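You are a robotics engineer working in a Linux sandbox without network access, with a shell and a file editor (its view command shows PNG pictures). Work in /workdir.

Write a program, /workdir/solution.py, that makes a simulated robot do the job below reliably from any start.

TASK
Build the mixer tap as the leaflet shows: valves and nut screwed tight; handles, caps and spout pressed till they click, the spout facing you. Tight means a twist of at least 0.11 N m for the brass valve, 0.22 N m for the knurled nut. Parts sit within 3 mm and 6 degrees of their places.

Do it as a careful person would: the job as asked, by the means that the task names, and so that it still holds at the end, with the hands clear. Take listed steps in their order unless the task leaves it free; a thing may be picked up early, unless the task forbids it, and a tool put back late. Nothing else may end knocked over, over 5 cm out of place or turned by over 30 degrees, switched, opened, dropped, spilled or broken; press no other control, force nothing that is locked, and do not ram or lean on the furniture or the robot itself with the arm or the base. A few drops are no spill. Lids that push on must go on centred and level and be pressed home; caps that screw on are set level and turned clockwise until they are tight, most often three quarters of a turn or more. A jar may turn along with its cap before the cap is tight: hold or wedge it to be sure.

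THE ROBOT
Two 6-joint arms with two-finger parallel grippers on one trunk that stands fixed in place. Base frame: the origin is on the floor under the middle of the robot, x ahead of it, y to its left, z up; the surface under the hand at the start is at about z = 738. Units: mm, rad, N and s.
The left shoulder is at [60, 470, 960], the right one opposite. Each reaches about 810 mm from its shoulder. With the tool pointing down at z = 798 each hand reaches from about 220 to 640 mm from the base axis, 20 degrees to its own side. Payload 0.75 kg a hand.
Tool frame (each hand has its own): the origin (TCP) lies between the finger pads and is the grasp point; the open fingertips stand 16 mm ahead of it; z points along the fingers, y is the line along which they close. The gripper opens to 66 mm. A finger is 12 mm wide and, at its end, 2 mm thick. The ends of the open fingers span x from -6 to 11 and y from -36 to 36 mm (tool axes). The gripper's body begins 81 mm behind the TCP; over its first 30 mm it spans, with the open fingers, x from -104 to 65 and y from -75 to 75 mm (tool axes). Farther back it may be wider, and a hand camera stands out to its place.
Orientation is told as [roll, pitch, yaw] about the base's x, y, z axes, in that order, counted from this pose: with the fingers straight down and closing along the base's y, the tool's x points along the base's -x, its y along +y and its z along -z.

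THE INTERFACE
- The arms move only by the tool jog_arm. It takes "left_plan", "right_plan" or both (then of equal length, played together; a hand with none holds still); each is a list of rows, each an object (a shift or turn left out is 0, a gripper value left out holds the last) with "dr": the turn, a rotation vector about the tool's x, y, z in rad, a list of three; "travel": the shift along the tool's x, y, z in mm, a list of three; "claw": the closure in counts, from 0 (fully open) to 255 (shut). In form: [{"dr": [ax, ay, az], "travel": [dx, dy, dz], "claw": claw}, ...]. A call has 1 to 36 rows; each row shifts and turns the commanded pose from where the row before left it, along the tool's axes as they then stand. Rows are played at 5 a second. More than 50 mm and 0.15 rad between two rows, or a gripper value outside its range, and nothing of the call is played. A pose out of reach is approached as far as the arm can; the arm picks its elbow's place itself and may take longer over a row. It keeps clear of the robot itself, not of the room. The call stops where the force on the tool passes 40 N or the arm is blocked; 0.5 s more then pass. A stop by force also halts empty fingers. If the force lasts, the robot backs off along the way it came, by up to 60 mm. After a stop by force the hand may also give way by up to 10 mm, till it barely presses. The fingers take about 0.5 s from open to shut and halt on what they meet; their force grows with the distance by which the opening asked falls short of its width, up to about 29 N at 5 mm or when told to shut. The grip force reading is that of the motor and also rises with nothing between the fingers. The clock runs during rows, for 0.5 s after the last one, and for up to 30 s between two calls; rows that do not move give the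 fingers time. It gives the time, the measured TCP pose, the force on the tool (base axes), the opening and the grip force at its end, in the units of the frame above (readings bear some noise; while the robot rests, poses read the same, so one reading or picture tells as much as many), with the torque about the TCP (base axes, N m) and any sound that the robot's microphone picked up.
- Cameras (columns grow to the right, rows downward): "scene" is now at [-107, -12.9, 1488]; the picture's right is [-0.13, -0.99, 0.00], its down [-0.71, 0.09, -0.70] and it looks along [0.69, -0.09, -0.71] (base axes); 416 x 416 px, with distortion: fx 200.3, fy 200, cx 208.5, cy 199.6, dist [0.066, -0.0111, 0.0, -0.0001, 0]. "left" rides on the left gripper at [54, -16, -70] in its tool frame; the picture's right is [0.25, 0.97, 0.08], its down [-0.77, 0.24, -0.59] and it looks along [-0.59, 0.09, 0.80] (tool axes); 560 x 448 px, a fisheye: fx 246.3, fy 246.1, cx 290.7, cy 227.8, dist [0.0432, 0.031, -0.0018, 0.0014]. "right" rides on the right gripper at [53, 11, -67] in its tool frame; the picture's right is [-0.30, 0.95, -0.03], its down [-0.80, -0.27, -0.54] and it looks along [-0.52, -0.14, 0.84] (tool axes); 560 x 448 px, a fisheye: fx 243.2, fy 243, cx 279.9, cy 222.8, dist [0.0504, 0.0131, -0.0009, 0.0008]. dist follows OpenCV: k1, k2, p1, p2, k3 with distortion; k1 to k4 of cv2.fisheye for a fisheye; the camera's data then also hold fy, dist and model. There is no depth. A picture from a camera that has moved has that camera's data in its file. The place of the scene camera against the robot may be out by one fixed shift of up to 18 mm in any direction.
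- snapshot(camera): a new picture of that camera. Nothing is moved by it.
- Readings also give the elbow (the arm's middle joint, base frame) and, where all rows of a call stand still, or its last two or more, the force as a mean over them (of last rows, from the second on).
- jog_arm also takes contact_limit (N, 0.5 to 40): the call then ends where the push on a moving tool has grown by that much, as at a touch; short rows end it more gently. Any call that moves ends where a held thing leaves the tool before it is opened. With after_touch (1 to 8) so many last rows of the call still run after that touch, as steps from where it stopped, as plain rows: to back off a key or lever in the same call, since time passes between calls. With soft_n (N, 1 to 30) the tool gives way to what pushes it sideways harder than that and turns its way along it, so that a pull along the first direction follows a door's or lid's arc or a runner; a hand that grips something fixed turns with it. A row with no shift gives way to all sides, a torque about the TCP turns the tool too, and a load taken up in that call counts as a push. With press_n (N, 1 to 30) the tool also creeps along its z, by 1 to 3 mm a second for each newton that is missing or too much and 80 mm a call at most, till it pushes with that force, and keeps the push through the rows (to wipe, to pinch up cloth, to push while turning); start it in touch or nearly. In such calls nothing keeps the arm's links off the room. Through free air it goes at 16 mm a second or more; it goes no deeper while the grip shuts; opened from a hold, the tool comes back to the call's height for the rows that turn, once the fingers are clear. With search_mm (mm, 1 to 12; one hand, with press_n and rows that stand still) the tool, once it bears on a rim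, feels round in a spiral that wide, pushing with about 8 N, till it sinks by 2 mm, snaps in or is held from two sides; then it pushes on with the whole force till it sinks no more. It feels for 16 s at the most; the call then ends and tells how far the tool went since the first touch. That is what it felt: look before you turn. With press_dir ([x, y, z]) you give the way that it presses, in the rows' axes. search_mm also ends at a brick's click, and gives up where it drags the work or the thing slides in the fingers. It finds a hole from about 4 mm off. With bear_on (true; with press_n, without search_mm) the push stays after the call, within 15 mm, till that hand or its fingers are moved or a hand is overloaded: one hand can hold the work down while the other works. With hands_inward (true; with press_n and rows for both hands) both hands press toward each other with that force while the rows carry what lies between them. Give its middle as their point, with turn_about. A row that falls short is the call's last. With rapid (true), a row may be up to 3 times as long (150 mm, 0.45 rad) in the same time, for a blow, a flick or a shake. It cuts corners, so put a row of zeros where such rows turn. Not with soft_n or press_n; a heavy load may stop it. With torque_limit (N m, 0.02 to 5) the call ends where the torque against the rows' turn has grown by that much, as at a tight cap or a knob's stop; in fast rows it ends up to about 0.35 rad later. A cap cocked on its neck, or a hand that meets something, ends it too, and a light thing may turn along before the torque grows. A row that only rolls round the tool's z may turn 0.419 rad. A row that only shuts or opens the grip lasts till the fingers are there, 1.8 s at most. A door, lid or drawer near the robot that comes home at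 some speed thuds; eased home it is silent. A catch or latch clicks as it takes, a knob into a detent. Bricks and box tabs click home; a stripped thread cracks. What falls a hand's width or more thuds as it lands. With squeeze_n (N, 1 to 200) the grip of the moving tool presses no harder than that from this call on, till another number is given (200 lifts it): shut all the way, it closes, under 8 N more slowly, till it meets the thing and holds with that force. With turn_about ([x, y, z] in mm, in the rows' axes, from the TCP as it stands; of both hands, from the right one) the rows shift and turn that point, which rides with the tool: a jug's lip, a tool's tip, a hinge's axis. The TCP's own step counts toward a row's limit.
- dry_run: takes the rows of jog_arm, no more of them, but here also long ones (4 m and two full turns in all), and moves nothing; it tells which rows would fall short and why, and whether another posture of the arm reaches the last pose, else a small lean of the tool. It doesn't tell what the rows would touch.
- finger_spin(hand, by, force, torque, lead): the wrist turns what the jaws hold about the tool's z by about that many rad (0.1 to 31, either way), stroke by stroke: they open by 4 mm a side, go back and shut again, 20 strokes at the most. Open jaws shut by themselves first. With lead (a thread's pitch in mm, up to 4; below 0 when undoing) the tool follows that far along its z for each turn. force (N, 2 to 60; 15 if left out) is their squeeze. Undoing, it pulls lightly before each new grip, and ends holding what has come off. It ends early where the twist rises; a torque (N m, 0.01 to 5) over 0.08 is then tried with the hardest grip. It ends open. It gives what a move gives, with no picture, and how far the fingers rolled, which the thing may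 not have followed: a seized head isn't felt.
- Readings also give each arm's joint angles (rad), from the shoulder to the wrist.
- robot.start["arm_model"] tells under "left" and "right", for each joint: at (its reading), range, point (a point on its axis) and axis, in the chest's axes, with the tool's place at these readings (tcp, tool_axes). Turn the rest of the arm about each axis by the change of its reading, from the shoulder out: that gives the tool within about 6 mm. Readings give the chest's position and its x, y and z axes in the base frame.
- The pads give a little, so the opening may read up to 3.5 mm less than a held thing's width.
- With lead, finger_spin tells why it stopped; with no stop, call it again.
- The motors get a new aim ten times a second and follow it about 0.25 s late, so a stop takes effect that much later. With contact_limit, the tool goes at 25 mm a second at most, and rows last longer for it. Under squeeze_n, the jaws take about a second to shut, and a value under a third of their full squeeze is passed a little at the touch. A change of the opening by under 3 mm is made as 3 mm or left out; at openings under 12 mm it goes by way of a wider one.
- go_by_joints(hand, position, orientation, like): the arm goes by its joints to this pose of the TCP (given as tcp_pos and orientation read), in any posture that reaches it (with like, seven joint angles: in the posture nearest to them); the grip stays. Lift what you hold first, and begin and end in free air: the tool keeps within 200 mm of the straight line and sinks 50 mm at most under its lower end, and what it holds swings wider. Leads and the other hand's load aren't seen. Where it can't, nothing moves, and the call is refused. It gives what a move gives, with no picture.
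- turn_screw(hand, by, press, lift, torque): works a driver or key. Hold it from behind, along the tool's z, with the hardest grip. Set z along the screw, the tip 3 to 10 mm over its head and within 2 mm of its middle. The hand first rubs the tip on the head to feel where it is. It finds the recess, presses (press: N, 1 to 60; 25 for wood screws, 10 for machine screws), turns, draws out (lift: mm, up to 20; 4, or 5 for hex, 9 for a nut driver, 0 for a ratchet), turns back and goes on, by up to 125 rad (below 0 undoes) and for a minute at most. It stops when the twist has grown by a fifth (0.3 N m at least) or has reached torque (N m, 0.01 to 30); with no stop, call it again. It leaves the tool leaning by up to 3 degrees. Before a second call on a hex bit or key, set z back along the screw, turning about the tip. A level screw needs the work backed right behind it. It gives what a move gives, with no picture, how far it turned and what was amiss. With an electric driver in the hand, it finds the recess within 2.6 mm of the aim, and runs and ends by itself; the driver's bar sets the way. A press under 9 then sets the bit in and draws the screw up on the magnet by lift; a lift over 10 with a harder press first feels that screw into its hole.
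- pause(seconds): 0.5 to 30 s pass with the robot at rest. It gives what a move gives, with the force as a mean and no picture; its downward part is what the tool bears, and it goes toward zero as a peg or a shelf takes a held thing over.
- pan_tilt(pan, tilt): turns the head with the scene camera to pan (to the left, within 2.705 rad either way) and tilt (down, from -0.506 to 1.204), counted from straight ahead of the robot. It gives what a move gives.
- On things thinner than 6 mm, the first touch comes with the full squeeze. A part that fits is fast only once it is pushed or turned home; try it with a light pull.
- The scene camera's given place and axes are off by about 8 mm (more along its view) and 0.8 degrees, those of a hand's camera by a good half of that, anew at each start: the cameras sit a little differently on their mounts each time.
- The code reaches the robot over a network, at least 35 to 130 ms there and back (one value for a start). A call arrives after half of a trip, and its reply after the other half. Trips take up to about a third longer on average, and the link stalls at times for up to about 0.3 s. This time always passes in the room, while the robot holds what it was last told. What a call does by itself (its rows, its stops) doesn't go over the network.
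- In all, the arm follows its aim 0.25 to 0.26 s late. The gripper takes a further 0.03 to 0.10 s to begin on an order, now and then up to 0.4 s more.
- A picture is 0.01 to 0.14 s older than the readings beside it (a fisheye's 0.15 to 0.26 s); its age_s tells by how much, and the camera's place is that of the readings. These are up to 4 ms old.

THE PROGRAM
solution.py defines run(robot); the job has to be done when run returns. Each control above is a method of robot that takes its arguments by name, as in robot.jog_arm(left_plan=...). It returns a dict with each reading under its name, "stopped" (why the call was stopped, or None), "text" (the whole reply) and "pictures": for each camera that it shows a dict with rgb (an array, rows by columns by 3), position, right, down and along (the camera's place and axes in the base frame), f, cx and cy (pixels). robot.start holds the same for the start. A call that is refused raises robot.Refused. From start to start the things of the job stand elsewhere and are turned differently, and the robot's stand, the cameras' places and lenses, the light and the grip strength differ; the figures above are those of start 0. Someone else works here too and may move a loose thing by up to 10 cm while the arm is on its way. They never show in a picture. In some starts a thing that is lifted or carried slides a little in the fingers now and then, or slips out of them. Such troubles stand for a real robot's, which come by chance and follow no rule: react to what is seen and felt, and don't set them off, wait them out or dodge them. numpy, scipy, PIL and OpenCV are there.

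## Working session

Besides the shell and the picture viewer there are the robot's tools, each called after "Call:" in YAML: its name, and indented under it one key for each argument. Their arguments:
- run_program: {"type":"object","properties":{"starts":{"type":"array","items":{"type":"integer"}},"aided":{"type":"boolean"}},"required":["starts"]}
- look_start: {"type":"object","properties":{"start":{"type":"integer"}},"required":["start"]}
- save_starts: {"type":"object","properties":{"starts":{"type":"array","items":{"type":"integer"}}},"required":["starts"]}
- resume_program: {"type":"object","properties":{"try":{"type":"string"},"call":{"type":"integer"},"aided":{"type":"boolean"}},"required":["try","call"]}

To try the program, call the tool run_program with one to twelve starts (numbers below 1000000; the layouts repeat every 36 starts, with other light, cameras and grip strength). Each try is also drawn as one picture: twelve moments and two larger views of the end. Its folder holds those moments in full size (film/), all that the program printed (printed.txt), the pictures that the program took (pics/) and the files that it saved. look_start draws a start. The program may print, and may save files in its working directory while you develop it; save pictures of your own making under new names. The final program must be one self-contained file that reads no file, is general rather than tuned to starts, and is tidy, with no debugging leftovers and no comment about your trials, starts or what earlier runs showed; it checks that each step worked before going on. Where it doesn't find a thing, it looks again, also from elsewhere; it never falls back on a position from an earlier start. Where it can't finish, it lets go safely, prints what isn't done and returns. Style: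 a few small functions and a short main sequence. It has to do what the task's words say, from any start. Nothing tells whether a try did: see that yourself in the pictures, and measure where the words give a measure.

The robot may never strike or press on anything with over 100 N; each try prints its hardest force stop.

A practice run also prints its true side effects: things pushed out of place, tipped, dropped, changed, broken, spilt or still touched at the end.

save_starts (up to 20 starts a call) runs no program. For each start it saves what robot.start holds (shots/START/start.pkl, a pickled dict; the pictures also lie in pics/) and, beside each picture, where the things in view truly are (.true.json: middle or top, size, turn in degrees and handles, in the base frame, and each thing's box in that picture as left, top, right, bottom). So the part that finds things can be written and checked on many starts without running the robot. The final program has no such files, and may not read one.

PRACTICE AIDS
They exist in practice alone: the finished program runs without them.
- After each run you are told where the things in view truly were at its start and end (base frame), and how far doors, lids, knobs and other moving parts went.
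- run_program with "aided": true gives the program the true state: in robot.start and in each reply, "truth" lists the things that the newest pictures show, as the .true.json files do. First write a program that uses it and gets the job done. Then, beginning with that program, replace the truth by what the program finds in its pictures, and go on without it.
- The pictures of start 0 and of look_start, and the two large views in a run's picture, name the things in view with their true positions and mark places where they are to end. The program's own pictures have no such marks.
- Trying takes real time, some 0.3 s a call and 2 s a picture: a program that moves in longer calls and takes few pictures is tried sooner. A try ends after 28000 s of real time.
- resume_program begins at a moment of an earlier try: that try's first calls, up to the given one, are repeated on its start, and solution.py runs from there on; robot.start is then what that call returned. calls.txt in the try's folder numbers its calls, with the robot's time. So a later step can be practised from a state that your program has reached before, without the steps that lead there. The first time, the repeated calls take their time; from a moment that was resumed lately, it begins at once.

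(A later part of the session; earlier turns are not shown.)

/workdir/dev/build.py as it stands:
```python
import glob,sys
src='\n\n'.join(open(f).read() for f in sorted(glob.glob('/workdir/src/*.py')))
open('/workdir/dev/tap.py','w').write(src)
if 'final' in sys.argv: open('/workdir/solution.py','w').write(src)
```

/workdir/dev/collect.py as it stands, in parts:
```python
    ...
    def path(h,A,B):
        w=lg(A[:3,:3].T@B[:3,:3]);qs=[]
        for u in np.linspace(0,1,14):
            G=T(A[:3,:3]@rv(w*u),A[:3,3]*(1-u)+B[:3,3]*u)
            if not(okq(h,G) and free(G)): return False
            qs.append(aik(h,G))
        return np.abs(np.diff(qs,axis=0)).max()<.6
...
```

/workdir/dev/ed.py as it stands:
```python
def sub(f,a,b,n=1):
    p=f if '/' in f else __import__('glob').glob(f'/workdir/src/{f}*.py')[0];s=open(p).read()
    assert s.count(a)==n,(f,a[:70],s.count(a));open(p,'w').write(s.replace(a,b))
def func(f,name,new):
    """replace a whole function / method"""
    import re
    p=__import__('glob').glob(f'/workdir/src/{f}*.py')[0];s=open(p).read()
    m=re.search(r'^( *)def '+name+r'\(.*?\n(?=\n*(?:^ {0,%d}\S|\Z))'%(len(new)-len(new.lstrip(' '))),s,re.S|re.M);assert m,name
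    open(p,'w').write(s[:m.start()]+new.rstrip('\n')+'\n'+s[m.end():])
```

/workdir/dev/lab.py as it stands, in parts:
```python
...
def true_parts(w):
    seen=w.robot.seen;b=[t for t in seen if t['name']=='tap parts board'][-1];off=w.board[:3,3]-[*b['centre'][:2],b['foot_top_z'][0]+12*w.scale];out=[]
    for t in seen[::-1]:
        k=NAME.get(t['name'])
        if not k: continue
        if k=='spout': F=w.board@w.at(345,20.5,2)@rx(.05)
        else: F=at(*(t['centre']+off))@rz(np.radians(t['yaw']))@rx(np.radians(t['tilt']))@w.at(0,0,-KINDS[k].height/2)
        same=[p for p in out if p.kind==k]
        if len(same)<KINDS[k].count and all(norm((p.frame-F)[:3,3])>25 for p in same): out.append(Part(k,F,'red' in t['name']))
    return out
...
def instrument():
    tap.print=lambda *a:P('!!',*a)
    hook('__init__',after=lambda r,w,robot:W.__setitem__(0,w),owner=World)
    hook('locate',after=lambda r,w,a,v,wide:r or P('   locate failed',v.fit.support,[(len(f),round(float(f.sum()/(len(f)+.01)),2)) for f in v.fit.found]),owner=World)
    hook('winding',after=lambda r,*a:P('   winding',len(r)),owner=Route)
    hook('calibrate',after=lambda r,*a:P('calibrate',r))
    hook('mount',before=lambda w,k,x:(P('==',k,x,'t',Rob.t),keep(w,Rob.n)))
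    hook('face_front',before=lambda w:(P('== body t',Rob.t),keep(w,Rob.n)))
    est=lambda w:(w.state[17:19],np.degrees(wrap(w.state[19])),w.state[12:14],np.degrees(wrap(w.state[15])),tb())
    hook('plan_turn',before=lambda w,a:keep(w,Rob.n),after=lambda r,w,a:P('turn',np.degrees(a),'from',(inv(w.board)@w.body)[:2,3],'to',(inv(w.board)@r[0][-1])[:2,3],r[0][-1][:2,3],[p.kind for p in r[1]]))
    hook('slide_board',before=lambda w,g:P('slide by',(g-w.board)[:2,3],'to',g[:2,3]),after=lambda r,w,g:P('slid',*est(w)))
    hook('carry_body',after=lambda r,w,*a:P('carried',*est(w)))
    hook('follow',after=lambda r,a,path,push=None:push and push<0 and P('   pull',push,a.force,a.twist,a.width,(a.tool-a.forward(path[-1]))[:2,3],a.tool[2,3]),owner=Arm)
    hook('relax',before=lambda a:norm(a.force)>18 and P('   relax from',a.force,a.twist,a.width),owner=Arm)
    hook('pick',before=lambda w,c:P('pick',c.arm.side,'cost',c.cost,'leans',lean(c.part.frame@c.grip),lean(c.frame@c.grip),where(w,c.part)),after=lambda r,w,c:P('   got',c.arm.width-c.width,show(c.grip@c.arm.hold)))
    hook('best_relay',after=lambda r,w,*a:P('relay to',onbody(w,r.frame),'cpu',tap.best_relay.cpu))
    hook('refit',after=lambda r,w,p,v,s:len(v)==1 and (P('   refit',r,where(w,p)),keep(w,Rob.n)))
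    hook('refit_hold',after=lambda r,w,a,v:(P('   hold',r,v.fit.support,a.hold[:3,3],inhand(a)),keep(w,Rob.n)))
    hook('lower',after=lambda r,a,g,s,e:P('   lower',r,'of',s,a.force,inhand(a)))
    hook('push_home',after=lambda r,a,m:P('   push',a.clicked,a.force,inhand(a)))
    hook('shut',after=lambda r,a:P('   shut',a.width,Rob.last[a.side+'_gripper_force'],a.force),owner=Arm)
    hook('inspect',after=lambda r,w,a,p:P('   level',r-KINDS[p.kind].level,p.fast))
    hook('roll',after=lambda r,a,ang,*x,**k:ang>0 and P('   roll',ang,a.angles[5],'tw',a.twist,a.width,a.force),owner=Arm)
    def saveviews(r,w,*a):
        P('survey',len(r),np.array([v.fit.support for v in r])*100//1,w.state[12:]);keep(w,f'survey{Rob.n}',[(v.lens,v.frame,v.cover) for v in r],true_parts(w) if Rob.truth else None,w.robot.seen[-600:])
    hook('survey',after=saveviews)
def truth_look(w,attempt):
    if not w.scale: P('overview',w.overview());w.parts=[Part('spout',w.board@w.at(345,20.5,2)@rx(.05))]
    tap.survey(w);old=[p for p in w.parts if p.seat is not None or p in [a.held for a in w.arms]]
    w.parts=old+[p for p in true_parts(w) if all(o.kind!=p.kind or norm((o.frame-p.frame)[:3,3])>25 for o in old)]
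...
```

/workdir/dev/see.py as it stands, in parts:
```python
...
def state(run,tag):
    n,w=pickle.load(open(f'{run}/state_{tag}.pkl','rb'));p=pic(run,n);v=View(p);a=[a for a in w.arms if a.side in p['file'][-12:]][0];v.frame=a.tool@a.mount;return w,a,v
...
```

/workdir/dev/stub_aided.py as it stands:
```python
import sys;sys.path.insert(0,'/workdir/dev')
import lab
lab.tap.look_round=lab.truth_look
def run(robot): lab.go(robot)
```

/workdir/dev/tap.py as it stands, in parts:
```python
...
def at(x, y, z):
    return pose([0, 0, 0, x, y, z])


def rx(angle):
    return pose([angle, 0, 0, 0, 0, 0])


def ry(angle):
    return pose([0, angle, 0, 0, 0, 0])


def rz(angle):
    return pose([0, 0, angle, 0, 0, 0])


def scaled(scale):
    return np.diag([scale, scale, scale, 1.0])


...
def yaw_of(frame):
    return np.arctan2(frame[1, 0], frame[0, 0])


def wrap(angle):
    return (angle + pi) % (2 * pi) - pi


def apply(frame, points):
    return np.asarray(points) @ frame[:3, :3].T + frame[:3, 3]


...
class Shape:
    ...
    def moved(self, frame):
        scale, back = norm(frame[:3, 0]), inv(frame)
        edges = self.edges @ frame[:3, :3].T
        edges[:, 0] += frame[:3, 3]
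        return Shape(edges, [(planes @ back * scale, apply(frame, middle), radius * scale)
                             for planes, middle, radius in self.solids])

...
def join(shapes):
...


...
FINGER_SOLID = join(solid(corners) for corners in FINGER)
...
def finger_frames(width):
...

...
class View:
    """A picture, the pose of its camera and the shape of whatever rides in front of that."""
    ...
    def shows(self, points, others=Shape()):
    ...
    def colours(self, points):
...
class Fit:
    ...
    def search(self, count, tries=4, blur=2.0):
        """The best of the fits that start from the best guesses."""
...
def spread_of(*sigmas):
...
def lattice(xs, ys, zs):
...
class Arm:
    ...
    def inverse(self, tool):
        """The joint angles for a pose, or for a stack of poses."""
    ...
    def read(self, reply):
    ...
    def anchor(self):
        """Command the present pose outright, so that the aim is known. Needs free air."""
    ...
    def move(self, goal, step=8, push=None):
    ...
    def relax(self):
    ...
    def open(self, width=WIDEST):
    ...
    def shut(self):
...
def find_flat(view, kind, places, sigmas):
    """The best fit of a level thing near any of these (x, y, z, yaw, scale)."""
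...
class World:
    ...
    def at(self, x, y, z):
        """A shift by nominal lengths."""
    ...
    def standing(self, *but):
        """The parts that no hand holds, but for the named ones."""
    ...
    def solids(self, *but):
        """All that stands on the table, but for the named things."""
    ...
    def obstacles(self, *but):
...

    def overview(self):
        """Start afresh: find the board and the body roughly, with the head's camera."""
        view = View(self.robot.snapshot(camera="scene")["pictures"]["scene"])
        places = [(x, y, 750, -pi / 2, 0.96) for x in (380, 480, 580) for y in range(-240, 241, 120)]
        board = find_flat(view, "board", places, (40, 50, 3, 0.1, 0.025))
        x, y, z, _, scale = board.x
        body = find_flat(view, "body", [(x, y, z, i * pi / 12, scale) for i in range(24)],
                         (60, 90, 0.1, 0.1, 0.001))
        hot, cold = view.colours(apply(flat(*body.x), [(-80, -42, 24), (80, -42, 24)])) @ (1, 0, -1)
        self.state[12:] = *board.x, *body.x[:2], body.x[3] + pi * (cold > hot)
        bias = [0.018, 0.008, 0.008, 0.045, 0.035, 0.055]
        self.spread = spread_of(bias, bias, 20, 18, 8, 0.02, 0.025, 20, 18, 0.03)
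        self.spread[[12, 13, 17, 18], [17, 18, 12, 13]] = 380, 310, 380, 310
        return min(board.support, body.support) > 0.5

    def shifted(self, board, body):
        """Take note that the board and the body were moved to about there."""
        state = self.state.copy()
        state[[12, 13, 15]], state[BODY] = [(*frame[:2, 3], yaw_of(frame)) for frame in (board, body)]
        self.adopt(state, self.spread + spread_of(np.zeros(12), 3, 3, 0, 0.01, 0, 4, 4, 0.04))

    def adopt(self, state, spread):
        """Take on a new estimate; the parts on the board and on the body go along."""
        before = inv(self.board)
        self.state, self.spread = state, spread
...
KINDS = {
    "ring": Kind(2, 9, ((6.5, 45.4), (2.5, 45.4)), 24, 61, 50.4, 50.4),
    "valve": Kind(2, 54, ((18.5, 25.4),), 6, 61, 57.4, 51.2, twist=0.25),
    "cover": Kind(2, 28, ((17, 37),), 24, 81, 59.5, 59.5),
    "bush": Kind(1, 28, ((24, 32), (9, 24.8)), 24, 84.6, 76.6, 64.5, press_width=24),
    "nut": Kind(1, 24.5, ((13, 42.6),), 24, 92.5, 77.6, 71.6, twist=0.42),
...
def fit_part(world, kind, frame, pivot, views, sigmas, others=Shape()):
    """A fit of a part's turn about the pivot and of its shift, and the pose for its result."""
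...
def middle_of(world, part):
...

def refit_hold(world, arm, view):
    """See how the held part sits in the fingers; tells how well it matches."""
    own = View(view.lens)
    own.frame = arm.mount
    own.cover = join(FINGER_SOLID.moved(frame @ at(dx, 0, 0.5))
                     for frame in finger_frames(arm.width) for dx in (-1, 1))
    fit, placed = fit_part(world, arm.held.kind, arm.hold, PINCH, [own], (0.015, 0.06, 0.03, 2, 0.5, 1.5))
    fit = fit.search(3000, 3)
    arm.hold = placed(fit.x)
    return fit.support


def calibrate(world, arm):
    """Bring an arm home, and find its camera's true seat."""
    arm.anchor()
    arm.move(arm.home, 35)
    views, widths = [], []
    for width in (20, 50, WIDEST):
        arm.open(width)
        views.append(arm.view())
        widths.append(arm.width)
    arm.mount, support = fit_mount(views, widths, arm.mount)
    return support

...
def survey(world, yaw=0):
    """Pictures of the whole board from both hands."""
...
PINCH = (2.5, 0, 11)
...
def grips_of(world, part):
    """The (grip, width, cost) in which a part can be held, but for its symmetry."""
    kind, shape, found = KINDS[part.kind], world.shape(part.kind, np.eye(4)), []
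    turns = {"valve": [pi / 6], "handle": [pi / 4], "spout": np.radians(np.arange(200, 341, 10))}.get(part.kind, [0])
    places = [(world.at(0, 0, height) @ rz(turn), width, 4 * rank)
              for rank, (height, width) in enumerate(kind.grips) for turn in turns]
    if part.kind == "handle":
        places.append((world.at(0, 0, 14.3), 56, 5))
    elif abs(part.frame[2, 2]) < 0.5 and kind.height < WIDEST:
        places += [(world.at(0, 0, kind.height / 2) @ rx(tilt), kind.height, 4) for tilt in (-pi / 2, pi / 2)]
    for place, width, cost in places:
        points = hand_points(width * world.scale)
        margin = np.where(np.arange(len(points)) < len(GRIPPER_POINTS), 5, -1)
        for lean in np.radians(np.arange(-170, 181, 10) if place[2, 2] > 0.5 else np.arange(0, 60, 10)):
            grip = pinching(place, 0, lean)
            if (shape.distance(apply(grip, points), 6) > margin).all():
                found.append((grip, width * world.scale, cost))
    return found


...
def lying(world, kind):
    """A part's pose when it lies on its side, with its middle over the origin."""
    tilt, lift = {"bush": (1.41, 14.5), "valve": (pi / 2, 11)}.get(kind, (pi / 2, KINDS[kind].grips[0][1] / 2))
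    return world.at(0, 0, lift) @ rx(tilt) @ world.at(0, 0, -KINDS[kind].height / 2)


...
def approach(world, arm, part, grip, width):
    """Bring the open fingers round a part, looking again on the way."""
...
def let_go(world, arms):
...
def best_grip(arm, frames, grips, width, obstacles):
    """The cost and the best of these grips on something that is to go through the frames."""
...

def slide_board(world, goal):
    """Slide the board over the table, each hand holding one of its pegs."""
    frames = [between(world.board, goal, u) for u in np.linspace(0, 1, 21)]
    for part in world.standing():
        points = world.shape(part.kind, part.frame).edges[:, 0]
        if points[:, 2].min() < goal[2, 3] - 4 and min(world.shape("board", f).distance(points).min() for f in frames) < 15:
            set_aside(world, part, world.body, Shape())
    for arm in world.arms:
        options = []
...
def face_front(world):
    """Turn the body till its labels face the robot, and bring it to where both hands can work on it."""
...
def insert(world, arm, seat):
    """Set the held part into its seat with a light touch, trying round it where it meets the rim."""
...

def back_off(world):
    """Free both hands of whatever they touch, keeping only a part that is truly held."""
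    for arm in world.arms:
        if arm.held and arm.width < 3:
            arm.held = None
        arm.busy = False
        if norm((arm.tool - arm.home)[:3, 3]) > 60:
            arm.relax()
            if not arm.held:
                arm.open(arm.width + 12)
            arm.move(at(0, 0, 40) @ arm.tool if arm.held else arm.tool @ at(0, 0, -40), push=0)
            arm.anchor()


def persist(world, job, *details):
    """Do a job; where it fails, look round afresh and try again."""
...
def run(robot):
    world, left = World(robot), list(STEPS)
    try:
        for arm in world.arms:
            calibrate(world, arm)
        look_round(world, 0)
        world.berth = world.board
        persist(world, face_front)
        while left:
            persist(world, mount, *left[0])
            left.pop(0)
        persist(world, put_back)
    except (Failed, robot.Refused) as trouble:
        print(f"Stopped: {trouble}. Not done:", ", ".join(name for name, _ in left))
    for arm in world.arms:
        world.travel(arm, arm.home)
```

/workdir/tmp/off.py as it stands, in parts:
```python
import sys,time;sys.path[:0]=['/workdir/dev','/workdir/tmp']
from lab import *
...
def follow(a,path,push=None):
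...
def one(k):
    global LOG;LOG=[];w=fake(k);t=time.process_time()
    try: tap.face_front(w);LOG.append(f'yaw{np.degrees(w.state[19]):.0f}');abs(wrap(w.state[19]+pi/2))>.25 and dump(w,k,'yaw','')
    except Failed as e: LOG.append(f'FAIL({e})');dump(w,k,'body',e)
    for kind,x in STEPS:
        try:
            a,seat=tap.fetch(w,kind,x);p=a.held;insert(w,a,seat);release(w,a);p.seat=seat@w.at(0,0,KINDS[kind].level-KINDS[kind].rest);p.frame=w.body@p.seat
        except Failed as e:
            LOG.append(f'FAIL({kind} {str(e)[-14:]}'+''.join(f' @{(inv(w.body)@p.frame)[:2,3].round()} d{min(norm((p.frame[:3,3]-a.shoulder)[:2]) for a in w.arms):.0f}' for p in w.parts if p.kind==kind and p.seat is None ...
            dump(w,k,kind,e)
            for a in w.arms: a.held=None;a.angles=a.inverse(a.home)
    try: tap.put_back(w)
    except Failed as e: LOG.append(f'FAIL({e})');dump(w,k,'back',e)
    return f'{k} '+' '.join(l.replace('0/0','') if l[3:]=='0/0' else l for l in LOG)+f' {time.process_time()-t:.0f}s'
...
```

View /workdir/tmp/m.png

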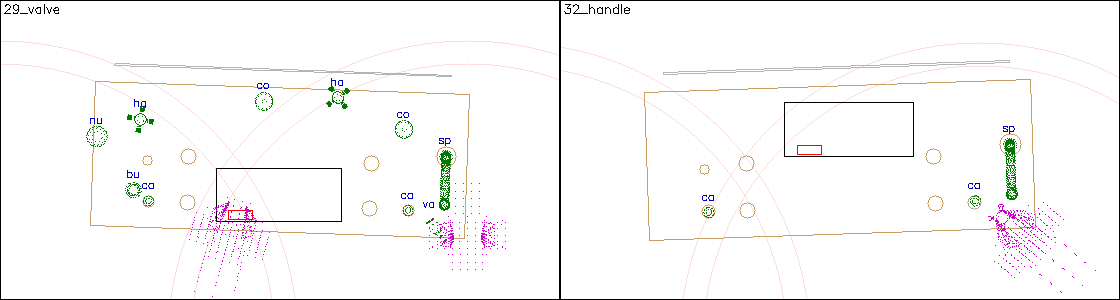

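```bash
cd /workdir && export OMP_NUM_THREADS=1 OPENBLAS_NUM_THREADS=1 && cat > tmp/e.py <<'E'
import sys;sys.path.insert(0,'/workdir/dev')
from ed import *
sub('g','np.radians(np.arange(200, 341, 10))','np.radians(np.arange(0, 360, 10))')
sub('g','''    places = [(world.at(0, 0, height) @ rz(turn), width, 4 * rank)
''','''    places = [(world.at(0, 0, height) @ rz(turn), width, 4 * rank + 6 * (1 + np.sin(turn)) * (part.kind == "spout"))
''')
sub('g','''    return world.at(0, 0, lift) @ rx(tilt) @ world.at(0, 0, -KINDS[kind].height / 2)''',
'''    return world.at(0, 0, lift) @ rx(tilt) @ world.at(0, 0, -KINDS[kind].height / 2) @ rz(pi / 2 * (kind == "spout"))''')
sub('h','''def slide_board(''','''def swing_spout(world):
    """Where a part lies under the spout's outlet, turn the spout outward in its holder."""
    arm, spout = world.arms[1], next(part for part in world.parts if part.kind == "spout")
    outlet = apply(spout.frame @ scaled(world.scale), (0, -96, 105))
    if all(norm((middle_of(world, part) - outlet)[:2]) > 75 for part in world.standing(spout) if part.kind != "cap"):
        return
    foot = at(*spout.frame[:3, 3])
    turns = np.array([inv(spout.frame) @ foot @ rz(a) @ inv(foot) @ spout.frame for a in np.linspace(0, pi / 2, 16)])
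    grips = np.array([grip for grip, _, cost in grips_of(world, spout) if cost < 3])
    width = KINDS["spout"].grips[0][1] * world.scale
    cost, grip = best_grip(arm, spout.frame @ turns, grips, width + 10, world.obstacles(spout))
    if cost < np.inf:
        approach(world, arm, spout, grip, width)
        arm.shut()
        arm.follow(arm.inverse(spout.frame @ turns @ grip), push=0)
        spout.frame = spout.frame @ turns[-1]
        let_go(world, [arm])


def slide_board(''')
func('e','overview','''    def overview(self):
        """Start afresh: find the board and the body roughly, with the head's camera."""
        view = View(self.robot.snapshot(camera="scene")["pictures"]["scene"])
        places = [(x, y, 750, -pi / 2, 0.96) for x in (380, 480, 580) for y in range(-240, 241, 120)]
        board = find_flat(view, "board", places, (40, 50, 3, 0.1, 0.025))
        x, y, z, _, scale = board.x
        body = find_flat(view, "body", [(x, y, z, i * pi / 12, scale) for i in range(24)],
                         (60, 90, 0.1, 0.1, 0.001))
        self.state[12:] = *board.x, *body.x[:2], body.x[3]
        bias = [0.018, 0.008, 0.008, 0.045, 0.035, 0.055]
        self.spread = spread_of(bias, bias, 20, 18, 8, 0.02, 0.025, 20, 18, 0.03)
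        self.spread[[12, 13, 17, 18], [17, 18, 12, 13]] = 380, 310, 380, 310
        self.read_labels([view])
        return min(board.support, body.support) > 0.5

    def read_labels(self, views):
        """The body's outline hardly tells front from back, but its red and blue labels do."""
        spots = lattice((-15, -5, 5, 15), (-6, 0, 6), [24.5])
        front = 0
        for view, x, y in product(views, (-80, 80), (-42, 42)):
            points = apply(self.body @ scaled(self.scale), spots + (x, y, 0))
            front += np.sign(x * y) * view.shows(points, self.solids()) @ view.colours(points) @ (1, 0, -1)
        self.state[19] += pi * (front < 0)
''')
func('f','refit_hold','''def refit_hold(world, arm, view):
    """See how the held part sits in the fingers, even after it slid; tells how well it matches."""
    own = View(view.lens)
    own.frame = arm.mount
    own.cover = join(FINGER_SOLID.moved(frame @ at(dx, 0, 0.5))
                     for frame in finger_frames(arm.width) for dx in (-1, 1))

    def match(hold, *rounds):
        for sigmas in rounds:
            fit, placed = fit_part(world, arm.held.kind, hold, PINCH, [own], sigmas)
            fit = fit.search(3000, 3)
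            hold = placed(fit.x)
        return fit.support, hold

    fine, wide = (0.015, 0.06, 0.03, 2, 0.5, 1.5), (0.02, 0.1, 0.1, 4, 0.5, 4)
    support, hold = match(arm.hold, fine)
    for swing in np.arange(-3, 4) * 0.2 if support < 0.5 else ():
        slid = match(at(*PINCH) @ ry(swing) @ inv(at(*PINCH)) @ arm.hold, wide, fine)
        if slid[0] > support + 0.05:
            support, hold = slid
    arm.hold = hold if support > 0.3 else arm.hold
    return support
''')
func('i','back_off','''def back_off(world):
    """Free both hands of whatever they touch, keeping only a part that is truly held."""
    for arm in world.arms:
        arm.relax()
        arm.held, arm.busy = arm.held if arm.width > 3 else None, False
        if norm((arm.tool - arm.home)[:3, 3]) > 60:
            if not arm.held:
                arm.open(arm.width + 12)
            arm.move(at(0, 0, 40) @ arm.tool if arm.held else arm.tool @ at(0, 0, -40), push=0)
        arm.anchor()
''')
sub('i','''        persist(world, face_front)
''','''        persist(world, swing_spout)
        persist(world, face_front)
''')
sub('tmp/off.py','try: tap.face_front(w)','try: tap.swing_spout(w);LOG.append("SW"*int(abs(wrap(yaw_of(inv(w.board)@[p for p in w.parts if p.kind=="spout"][0].frame)))>1));tap.face_front(w)')
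sub('dev/lab.py',"    tap.survey(w);old","    w.read_labels(tap.survey(w));old")
sub('dev/lab.py',"F=w.board@w.at(345,20.5,2)@rx(.05)\n        else","F=w.board@w.at(345,20.5,2)@rz(np.radians(t['yaw']-b['yaw']))@rx(.05)\n        else")
E
python tmp/e.py && python dev/build.py && timeout 575 python tmp/off.py > tmp/off.txt 2>&1; wc -l tmp/off.txt; grep -E "FAIL|W[0-9]|SW|JUMP|Error" tmp/off.txt | cut -c1-330
```

```text
36 tmp/off.txt
8 SW vaR8/20 > SL[-50,-80] yaw-87 riL riR vaR50/40 vaL > vaL50/40 coR10/10 coL30/30 buL20/20 nuL10/10 haR10/10 haR caL caR spR3/0 W54 SL[0,0] 56s
17 SW haL > coL10/20 > SL[-150,-90] haL > T-138m11r482 T-16m0r482 yaw-90 riL riL vaL40/50 vaL40/20 > vaL50/40 coL coL10/10 buL nuL haL haL caL caL spL28/30 W53 SL[0,0] 41s
18  nuL10/10 > SL[-150,-60] yaw-97 riL riR vaR > vaR50/40 FAIL(valve ve is in sight) coL coR buL10/10 nuR10/10 haL haR caL caR20/20 spR3/0 W74 SL[0,0] 24s
24  SL[-110,-70] nuL10/10 > T80m93r491 yaw-90 riL riR vaL30/60 vaR > vaR50/40 coL coR10/10 buL nuL haL haR caL caR20/20 spR23/20 W83 W82 SL[0,0] 27s
29 SW SL[70,-60] T11m13r477 yaw-90 riL10/10 riR vaL > vaL50/40 vaR10/10 > vaR50/40 coR20/20 coR buL20/20 nuL20/20 haL10/10 haR caL10/10 caR spR3/0 SL[0,0] 35s
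32 SW SL[150,-100] coR10/10 > T138m5r499 T36m0r499 yaw-90 riR riR vaR50/40 vaR30/60 coR coR buR20/20 nuL20/20 > nuR haR haR30/30 caR10/10 caR spR3/0 SL[0,0] 16s
```

```bash
cd /workdir && cp dev/stub_aided.py solution.py
```

```text
(no output)
```

Call:
run_program:
  starts: [9,16,28,32]
  aided: true

```text
start 9: the program ran to its end; ended at 618 s after 311 calls; force stops 0; side effects: none; picture: runs/028_start9/film.png
truly, at the start (base frame, mm): tap body middle [499.0, -28.0, 792.0], turned 110.0 degrees; trim ring middle [371.0, 137.0, 764.0], turned -86.0 degrees; valve cover middle [521.0, 149.0, 765.0], turned -11.0 degrees; trim ring middle [393.0, -215.0, 764.0], turned -86.0 degrees; valve cover middle [314.0, -59.0, 759.0], turned -148.0 degrees; nylon bush middle [453.0, 354.0, 754.0], turned 122.0 degrees; brass valve middle [326.0, -104.0, 753.0], turned 139.0 degrees; cross handle middle [478.0, 227.0, 764.0], turned -154.0 degrees; red cap middle [366.0, 211.0, 766.0], turned -173.0 degrees; brass valve middle [350.0, -269.0, 762.0], turned -121.0 degrees; cross handle middle [587.0, -340.0, 764.0], turned 10.0 degrees; blue cap middle [398.0, -289.0, 766.0], turned -86.0 degrees; knurled nut middle [533.0, 352.0, 758.0], turned -147.0 degrees; curved spout middle [462.0, -355.0, 839.0], turned -86.0 degrees; tap parts board middle [470.0, -33.0, 760.0], turned -86.0 degrees
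truly, at the end (base frame, mm): tap body middle [499.0, -28.0, 792.0], turned 110.0 degrees; trim ring middle [371.0, 137.0, 764.0], turned -86.0 degrees; valve cover middle [521.0, 149.0, 765.0], turned -11.0 degrees; trim ring middle [393.0, -215.0, 764.0], turned -86.0 degrees; valve cover middle [314.0, -59.0, 759.0], turned -148.0 degrees; nylon bush middle [371.0, -4.0, 765.0], turned 75.0 degrees; brass valve middle [396.0, -104.0, 762.0], turned -135.0 degrees; cross handle middle [478.0, 227.0, 764.0], turned -154.0 degrees; brass valve middle [350.0, -269.0, 762.0], turned -121.0 degrees; cross handle middle [587.0, -340.0, 764.0], turned 10.0 degrees; blue cap middle [398.0, -289.0, 766.0], turned -86.0 degrees; knurled nut middle [356.0, 77.0, 763.0], turned -164.0 degrees; curved spout middle [462.0, -355.0, 839.0], turned -86.0 degrees; blue tray middle [514.0, 717.0, 760.0], turned -74.0 degrees

start 16: the program ran to its end; ended at 1227 s after 637 calls; force stops 0; side effects: none; picture: runs/028_start16/film.png
truly, at the start (base frame, mm): tap body middle [401.0, -129.0, 790.0], turned 180.0 degrees; trim ring middle [349.0, 47.0, 761.0], turned -96.0 degrees; valve cover middle [468.0, -20.0, 762.0], turned 19.0 degrees; trim ring middle [308.0, -320.0, 761.0], turned -96.0 degrees; valve cover middle [402.0, -260.0, 762.0], turned -173.0 degrees; nylon bush middle [543.0, 275.0, 751.0], turned -36.0 degrees; brass valve middle [549.0, -49.0, 759.0], turned 91.0 degrees; cross handle middle [485.0, 140.0, 761.0], turned -167.0 degrees; red cap middle [357.0, 125.0, 763.0], turned 94.0 degrees; brass valve middle [519.0, -411.0, 759.0], turned -16.0 degrees; cross handle middle [466.0, -447.0, 761.0], turned -131.0 degrees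; blue cap middle [300.0, -398.0, 763.0], turned -96.0 degrees; knurled nut middle [443.0, 255.0, 749.0], turned 32.0 degrees; curved spout middle [354.0, -477.0, 840.0], turned -96.0 degrees; tap parts board middle [420.0, -147.0, 757.0], turned -96.0 degrees; tap leaflet middle [736.0, -170.0, 870.0], turned -101.0 degrees
truly, at the end (base frame, mm): tap body middle [350.0, -169.0, 790.0], turned -95.0 degrees; trim ring middle [357.0, -90.0, 803.0], turned -95.0 degrees; valve cover middle [357.0, -91.0, 821.0], turned 41.0 degrees; trim ring middle [345.0, -246.0, 803.0], turned -80.0 degrees; valve cover middle [345.0, -247.0, 821.0], turned -171.0 degrees; nylon bush middle [543.0, 275.0, 751.0], turned -36.0 degrees; brass valve middle [344.0, -246.0, 826.0], turned -169.0 degrees; cross handle middle [453.0, 124.0, 761.0], turned -166.0 degrees; red cap middle [324.0, 104.0, 763.0], turned 95.0 degrees; brass valve middle [357.0, -91.0, 826.0], turned -78.0 degrees; cross handle middle [451.0, -463.0, 761.0], turned -129.0 degrees; blue cap middle [282.0, -419.0, 763.0], turned -95.0 degrees; knurled nut middle [455.0, -346.0, 760.0], turned 1.0 degrees; curved spout middle [339.0, -496.0, 840.0], turned -95.0 degrees; blue tray middle [549.0, 613.0, 758.0], turned -102.0 degrees; tap parts board middle [395.0, -165.0, 757.0], turned -94.0 degrees

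start 28: the program ran to its end; ended at 1914 s after 980 calls; force stops 1, the hardest at 40 N; side effects: none; picture: runs/028_start28/film.png
truly, at the start (base frame, mm): tap body middle [427.0, -179.0, 782.0], turned 30.0 degrees; trim ring middle [307.0, 39.0, 753.0], turned -89.0 degrees; valve cover middle [510.0, -7.0, 755.0], turned 110.0 degrees; trim ring middle [313.0, -321.0, 753.0], turned -89.0 degrees; valve cover middle [473.0, -283.0, 755.0], turned -37.0 degrees; nylon bush middle [465.0, 311.0, 743.0], turned 36.0 degrees; brass valve middle [351.0, 76.0, 752.0], turned -34.0 degrees; cross handle middle [458.0, 151.0, 753.0], turned 44.0 degrees; red cap middle [306.0, 115.0, 756.0], turned -71.0 degrees; brass valve middle [503.0, -477.0, 752.0], turned 27.0 degrees; cross handle middle [534.0, -390.0, 753.0], turned 80.0 degrees; blue cap middle [314.0, -396.0, 756.0], turned -89.0 degrees; knurled nut middle [396.0, 215.0, 753.0], turned 1.0 degrees; curved spout middle [376.0, -466.0, 830.0], turned -89.0 degrees; tap parts board middle [400.0, -139.0, 750.0], turned -89.0 degrees; tap leaflet middle [727.0, -239.0, 863.0], turned -93.0 degrees
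truly, at the end (base frame, mm): tap body middle [371.0, -152.0, 782.0], turned -90.0 degrees; trim ring middle [371.0, -76.0, 794.0], turned -91.0 degrees; valve cover middle [370.0, -228.0, 812.0], turned 59.0 degrees; trim ring middle [370.0, -228.0, 794.0], turned -76.0 degrees; valve cover middle [371.0, -76.0, 812.0], turned -1.0 degrees; cross handle middle [371.0, -77.0, 837.0], turned 0.0 degrees; red cap middle [371.0, -77.0, 852.0], turned -18.0 degrees; cross handle middle [370.0, -228.0, 837.0], turned 88.0 degrees; blue cap middle [370.0, -228.0, 852.0], turned -126.0 degrees; knurled nut middle [371.0, -152.0, 821.0], turned -39.0 degrees; curved spout middle [326.0, -156.0, 895.0], turned -85.0 degrees; blue tray middle [511.0, 642.0, 749.0], turned -133.0 degrees
/workdir/dev/lab.py:51: RuntimeWarning: invalid value encountered in arccos
  M=inv(w.body)@F;return f'{M[:3,3]/w.scale} y{np.degrees(yaw_of(M)):.0f} t{np.degrees(np.arccos(min(1,M[2,2]))):.1f}'

start 32: the program ran to its end; ended at 1611 s after 855 calls; force stops 1, the hardest at 58 N; side effects: none; picture: runs/028_start32/film.png
truly, at the start (base frame, mm): tap body middle [579.0, -61.0, 801.0], turned 97.0 degrees; trim ring middle [418.0, 145.0, 771.0], turned -88.0 degrees; valve cover middle [550.0, 103.0, 772.0], turned -154.0 degrees; trim ring middle [435.0, -230.0, 771.0], turned -88.0 degrees; valve cover middle [616.0, -226.0, 772.0], turned 56.0 degrees; nylon bush middle [580.0, 173.0, 772.0], turned 61.0 degrees; brass valve middle [399.0, -72.0, 770.0], turned 85.0 degrees; cross handle middle [466.0, 270.0, 771.0], turned -176.0 degrees; red cap middle [415.0, 224.0, 773.0], turned -88.0 degrees; brass valve middle [383.0, -276.0, 770.0], turned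 -155.0 degrees; cross handle middle [405.0, -362.0, 771.0], turned 5.0 degrees; blue cap middle [438.0, -309.0, 773.0], turned -88.0 degrees; knurled nut middle [539.0, 325.0, 771.0], turned -57.0 degrees; curved spout middle [504.0, -380.0, 851.0], turned -88.0 degrees; tap parts board middle [520.0, -38.0, 768.0], turned -88.0 degrees
truly, at the end (base frame, mm): tap body middle [567.0, -63.0, 801.0], turned -96.0 degrees; trim ring middle [576.0, 16.0, 813.0], turned -112.0 degrees; valve cover middle [558.0, -141.0, 832.0], turned -174.0 degrees; trim ring middle [558.0, -142.0, 813.0], turned -80.0 degrees; valve cover middle [576.0, 16.0, 832.0], turned 84.0 degrees; cross handle middle [558.0, -142.0, 858.0], turned 85.0 degrees; red cap middle [575.0, 15.0, 874.0], turned -112.0 degrees; cross handle middle [575.0, 15.0, 858.0], turned 83.0 degrees; blue cap middle [558.0, -142.0, 874.0], turned -142.0 degrees; knurled nut middle [567.0, -63.0, 842.0], turned 85.0 degrees; curved spout middle [520.0, -58.0, 919.0], turned -97.0 degrees
```

```bash
cd /workdir && cat > dev/sum.py <<'E'
import sys,re,glob
for run in sys.argv[1:]:
    L=open(run+'/out.txt').read().split('\n');print('#####',run.split('/')[-1],'grip',next((l.split()[3] for l in L if '   shut' in l),''));line='';last='';tw=0
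    def flush():
        global line
        if line: print(line)
        line=''
    for i,l in enumerate(L):
        t=l.split()
        if len(t)<2: continue
        if t[1]=='==': line+=f' |{t[0]}{t[2]}'
        elif t[1]=='pick': line+=f' {t[2][0].upper()}'+(f'{t[6]}/{t[7]}' if int(t[6])+int(t[7])>20 else '')
        elif t[1]=='relay': line+=' relay'
        elif t[1]=='lower': line+='.'
        elif t[1]=='roll': tw=t[5]
        elif t[1]=='refit': last=l
        elif t[1]=='push': line+=f' push{t[2][0]}'+re.search(r'(-?\d+)\.\d* *\]',l)[1]
        elif t[1]=='level':
            m=re.search(r'T\[(.*)\] y(\S+) t(\S+)',last);line+=f' lv{float(t[2]):.0f}'+(f' tw{tw}' if tw else '');tw=0
            if m and re.search('handle|spout',last): line+=f' y{(int(m[2])+45)%90-45}t{m[3]}'
        elif t[1]=='slid': line+=' slid'
        elif t[1]=='turn': line+=f' turn{float(t[2]):.0f}'
        elif t[1]=='winding': line+=' wind'
        elif t[1]=='locate': line+='?'
        elif t[1]=='!!' or t[1]=='END' or (t[1]=='>>' and not re.search('snap$|torque grew',l)):
            flush();print('  ',l[:150])
            if 'CRASH' in l: print('\n'.join(L[i+1:][-9:]))
    flush()
E
python dev/sum.py runs/028_*
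```

```text
##### 028_start16 grip 33.5
 |[54]body relay L. slid turn90 relay R. turn90 relay R. turn90 |[162]ring R. lv1 |[187]ring R. lv1 |[209]valve R40/50. lv5 lv0 tw0.34 |[297]valve relay R20/20. R40/50. lv6 wind lv-1 tw0.35 |[391]cover R. lv-0 |[416]cover R. lv-1 |[443]bush L30/50
   [447] !! the bush is not where it was; trying again
 |[490]bush L30/50
   [494] !! the bush is not where it was; trying again
 |[537]bush L30/50
   [541] !! the bush is not where it was; trying again
 |[584]bush L30/50
   [588] !! the bush is not where it was; trying again
 |[631]bush L30/50
   [635] !! the bush is not where it was; trying again
   [635] !! Stopped: it failed five times. Not done: bush, nut, handle, handle, cap, cap, spout
   [637] END t 1226.6 cpu 82.27
##### 028_start28 grip 32.8
 |[54]body turn-120?
   [74] !! the board is not where it was; trying again
 |[118]body slid turn-72 |[172]ring R. lv1 |[196]ring R. lv1 |[220]valve L40/50.
   [243] !! the valve is not in its seat; trying again
 |[286]valve R50/40. lv4 lv-1 tw0.32 |[377]valve relay L. R40/50. lv5 wind lv0 tw0.42 |[476]cover R. lv-0 |[503]cover R20/20. lv-1 |[528]bush relay L50/51
   [542] !! the fingers missed the bush; trying again
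 |[586]bush relay L50/49. L41/40. lv15
   [652]    >> jog_arm stopped in row 2 (right hand): the force on the tool passed its limit at 40 N (the readings are from after the stop)
 pushF0 lv-0 |[657]nut L30/30. lv6 lv1 tw0.5 |[750]handle L. pushT16 lv0 y0t0 |[792]handle R. pushT18 lv0 y-2t0 |[824]cap L20/20. pushT19 lv-1 |[854]cap R20/20... pushT9 lv3 |[894]spout R..... pushT14 lv-4 y5t0 slid
   [980] END t 1914.2 cpu 94.34
##### 028_start32 grip 28.2
   [67]    >> jog_arm stopped in row 11 (right hand): the held thing left the tool
 |[73]body slid turn138 relay R. turn138 turn36 |[174]ring R. lv1 |[197]ring R. lv2 |[220]valve R40/50. lv6 lv-0 tw0.43 |[299]valve R30/60. lv7 lv-0 tw0.33 |[374]cover R. lv-1 |[399]cover R. lv-1 |[426]bush R20/20. lv15 pushF36 lv-0 |[469]nut relay L20/20. R. lv6 lv-0 tw0.49 |[595]handle R. pushT34 lv1 y0t0 |[631]handle R30/30. pushT19 lv0 y1t0 |[661]cap R. pushT23 lv-0 |[689]cap R
   [693]    >> jog_arm stopped in row 4 (right hand): the force on the tool passed its limit at 58 N (the readings are from after the stop)
   [693] !! the arm met something; trying again
 |[737]cap R30/30. pushT17 lv2 |[761]spout R..... pushT15 lv0 y0t0 wind slid
   [855] END t 1611.4 cpu 58.61
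##### 028_start9 grip 29.0
 |[54]body relay L. relay R
   [81] !! the valve is not where it was; trying again
 |[125]body relay R
   [128] !! the valve is not where it was; trying again
 |[172]body relay R
   [175] !! the valve is not where it was; trying again
 |[219]body relay R
   [222] !! the valve is not where it was; trying again
 |[266]body relay R. relay L. relay R11/10
   [309] !! the cover is not where it was; trying again
   [309] !! Stopped: it failed five times. Not done: ring, ring, valve, valve, cover, cover, bush, nut, handle, handle, cap, cap, spout
   [311] END t 617.5 cpu 130.23
```

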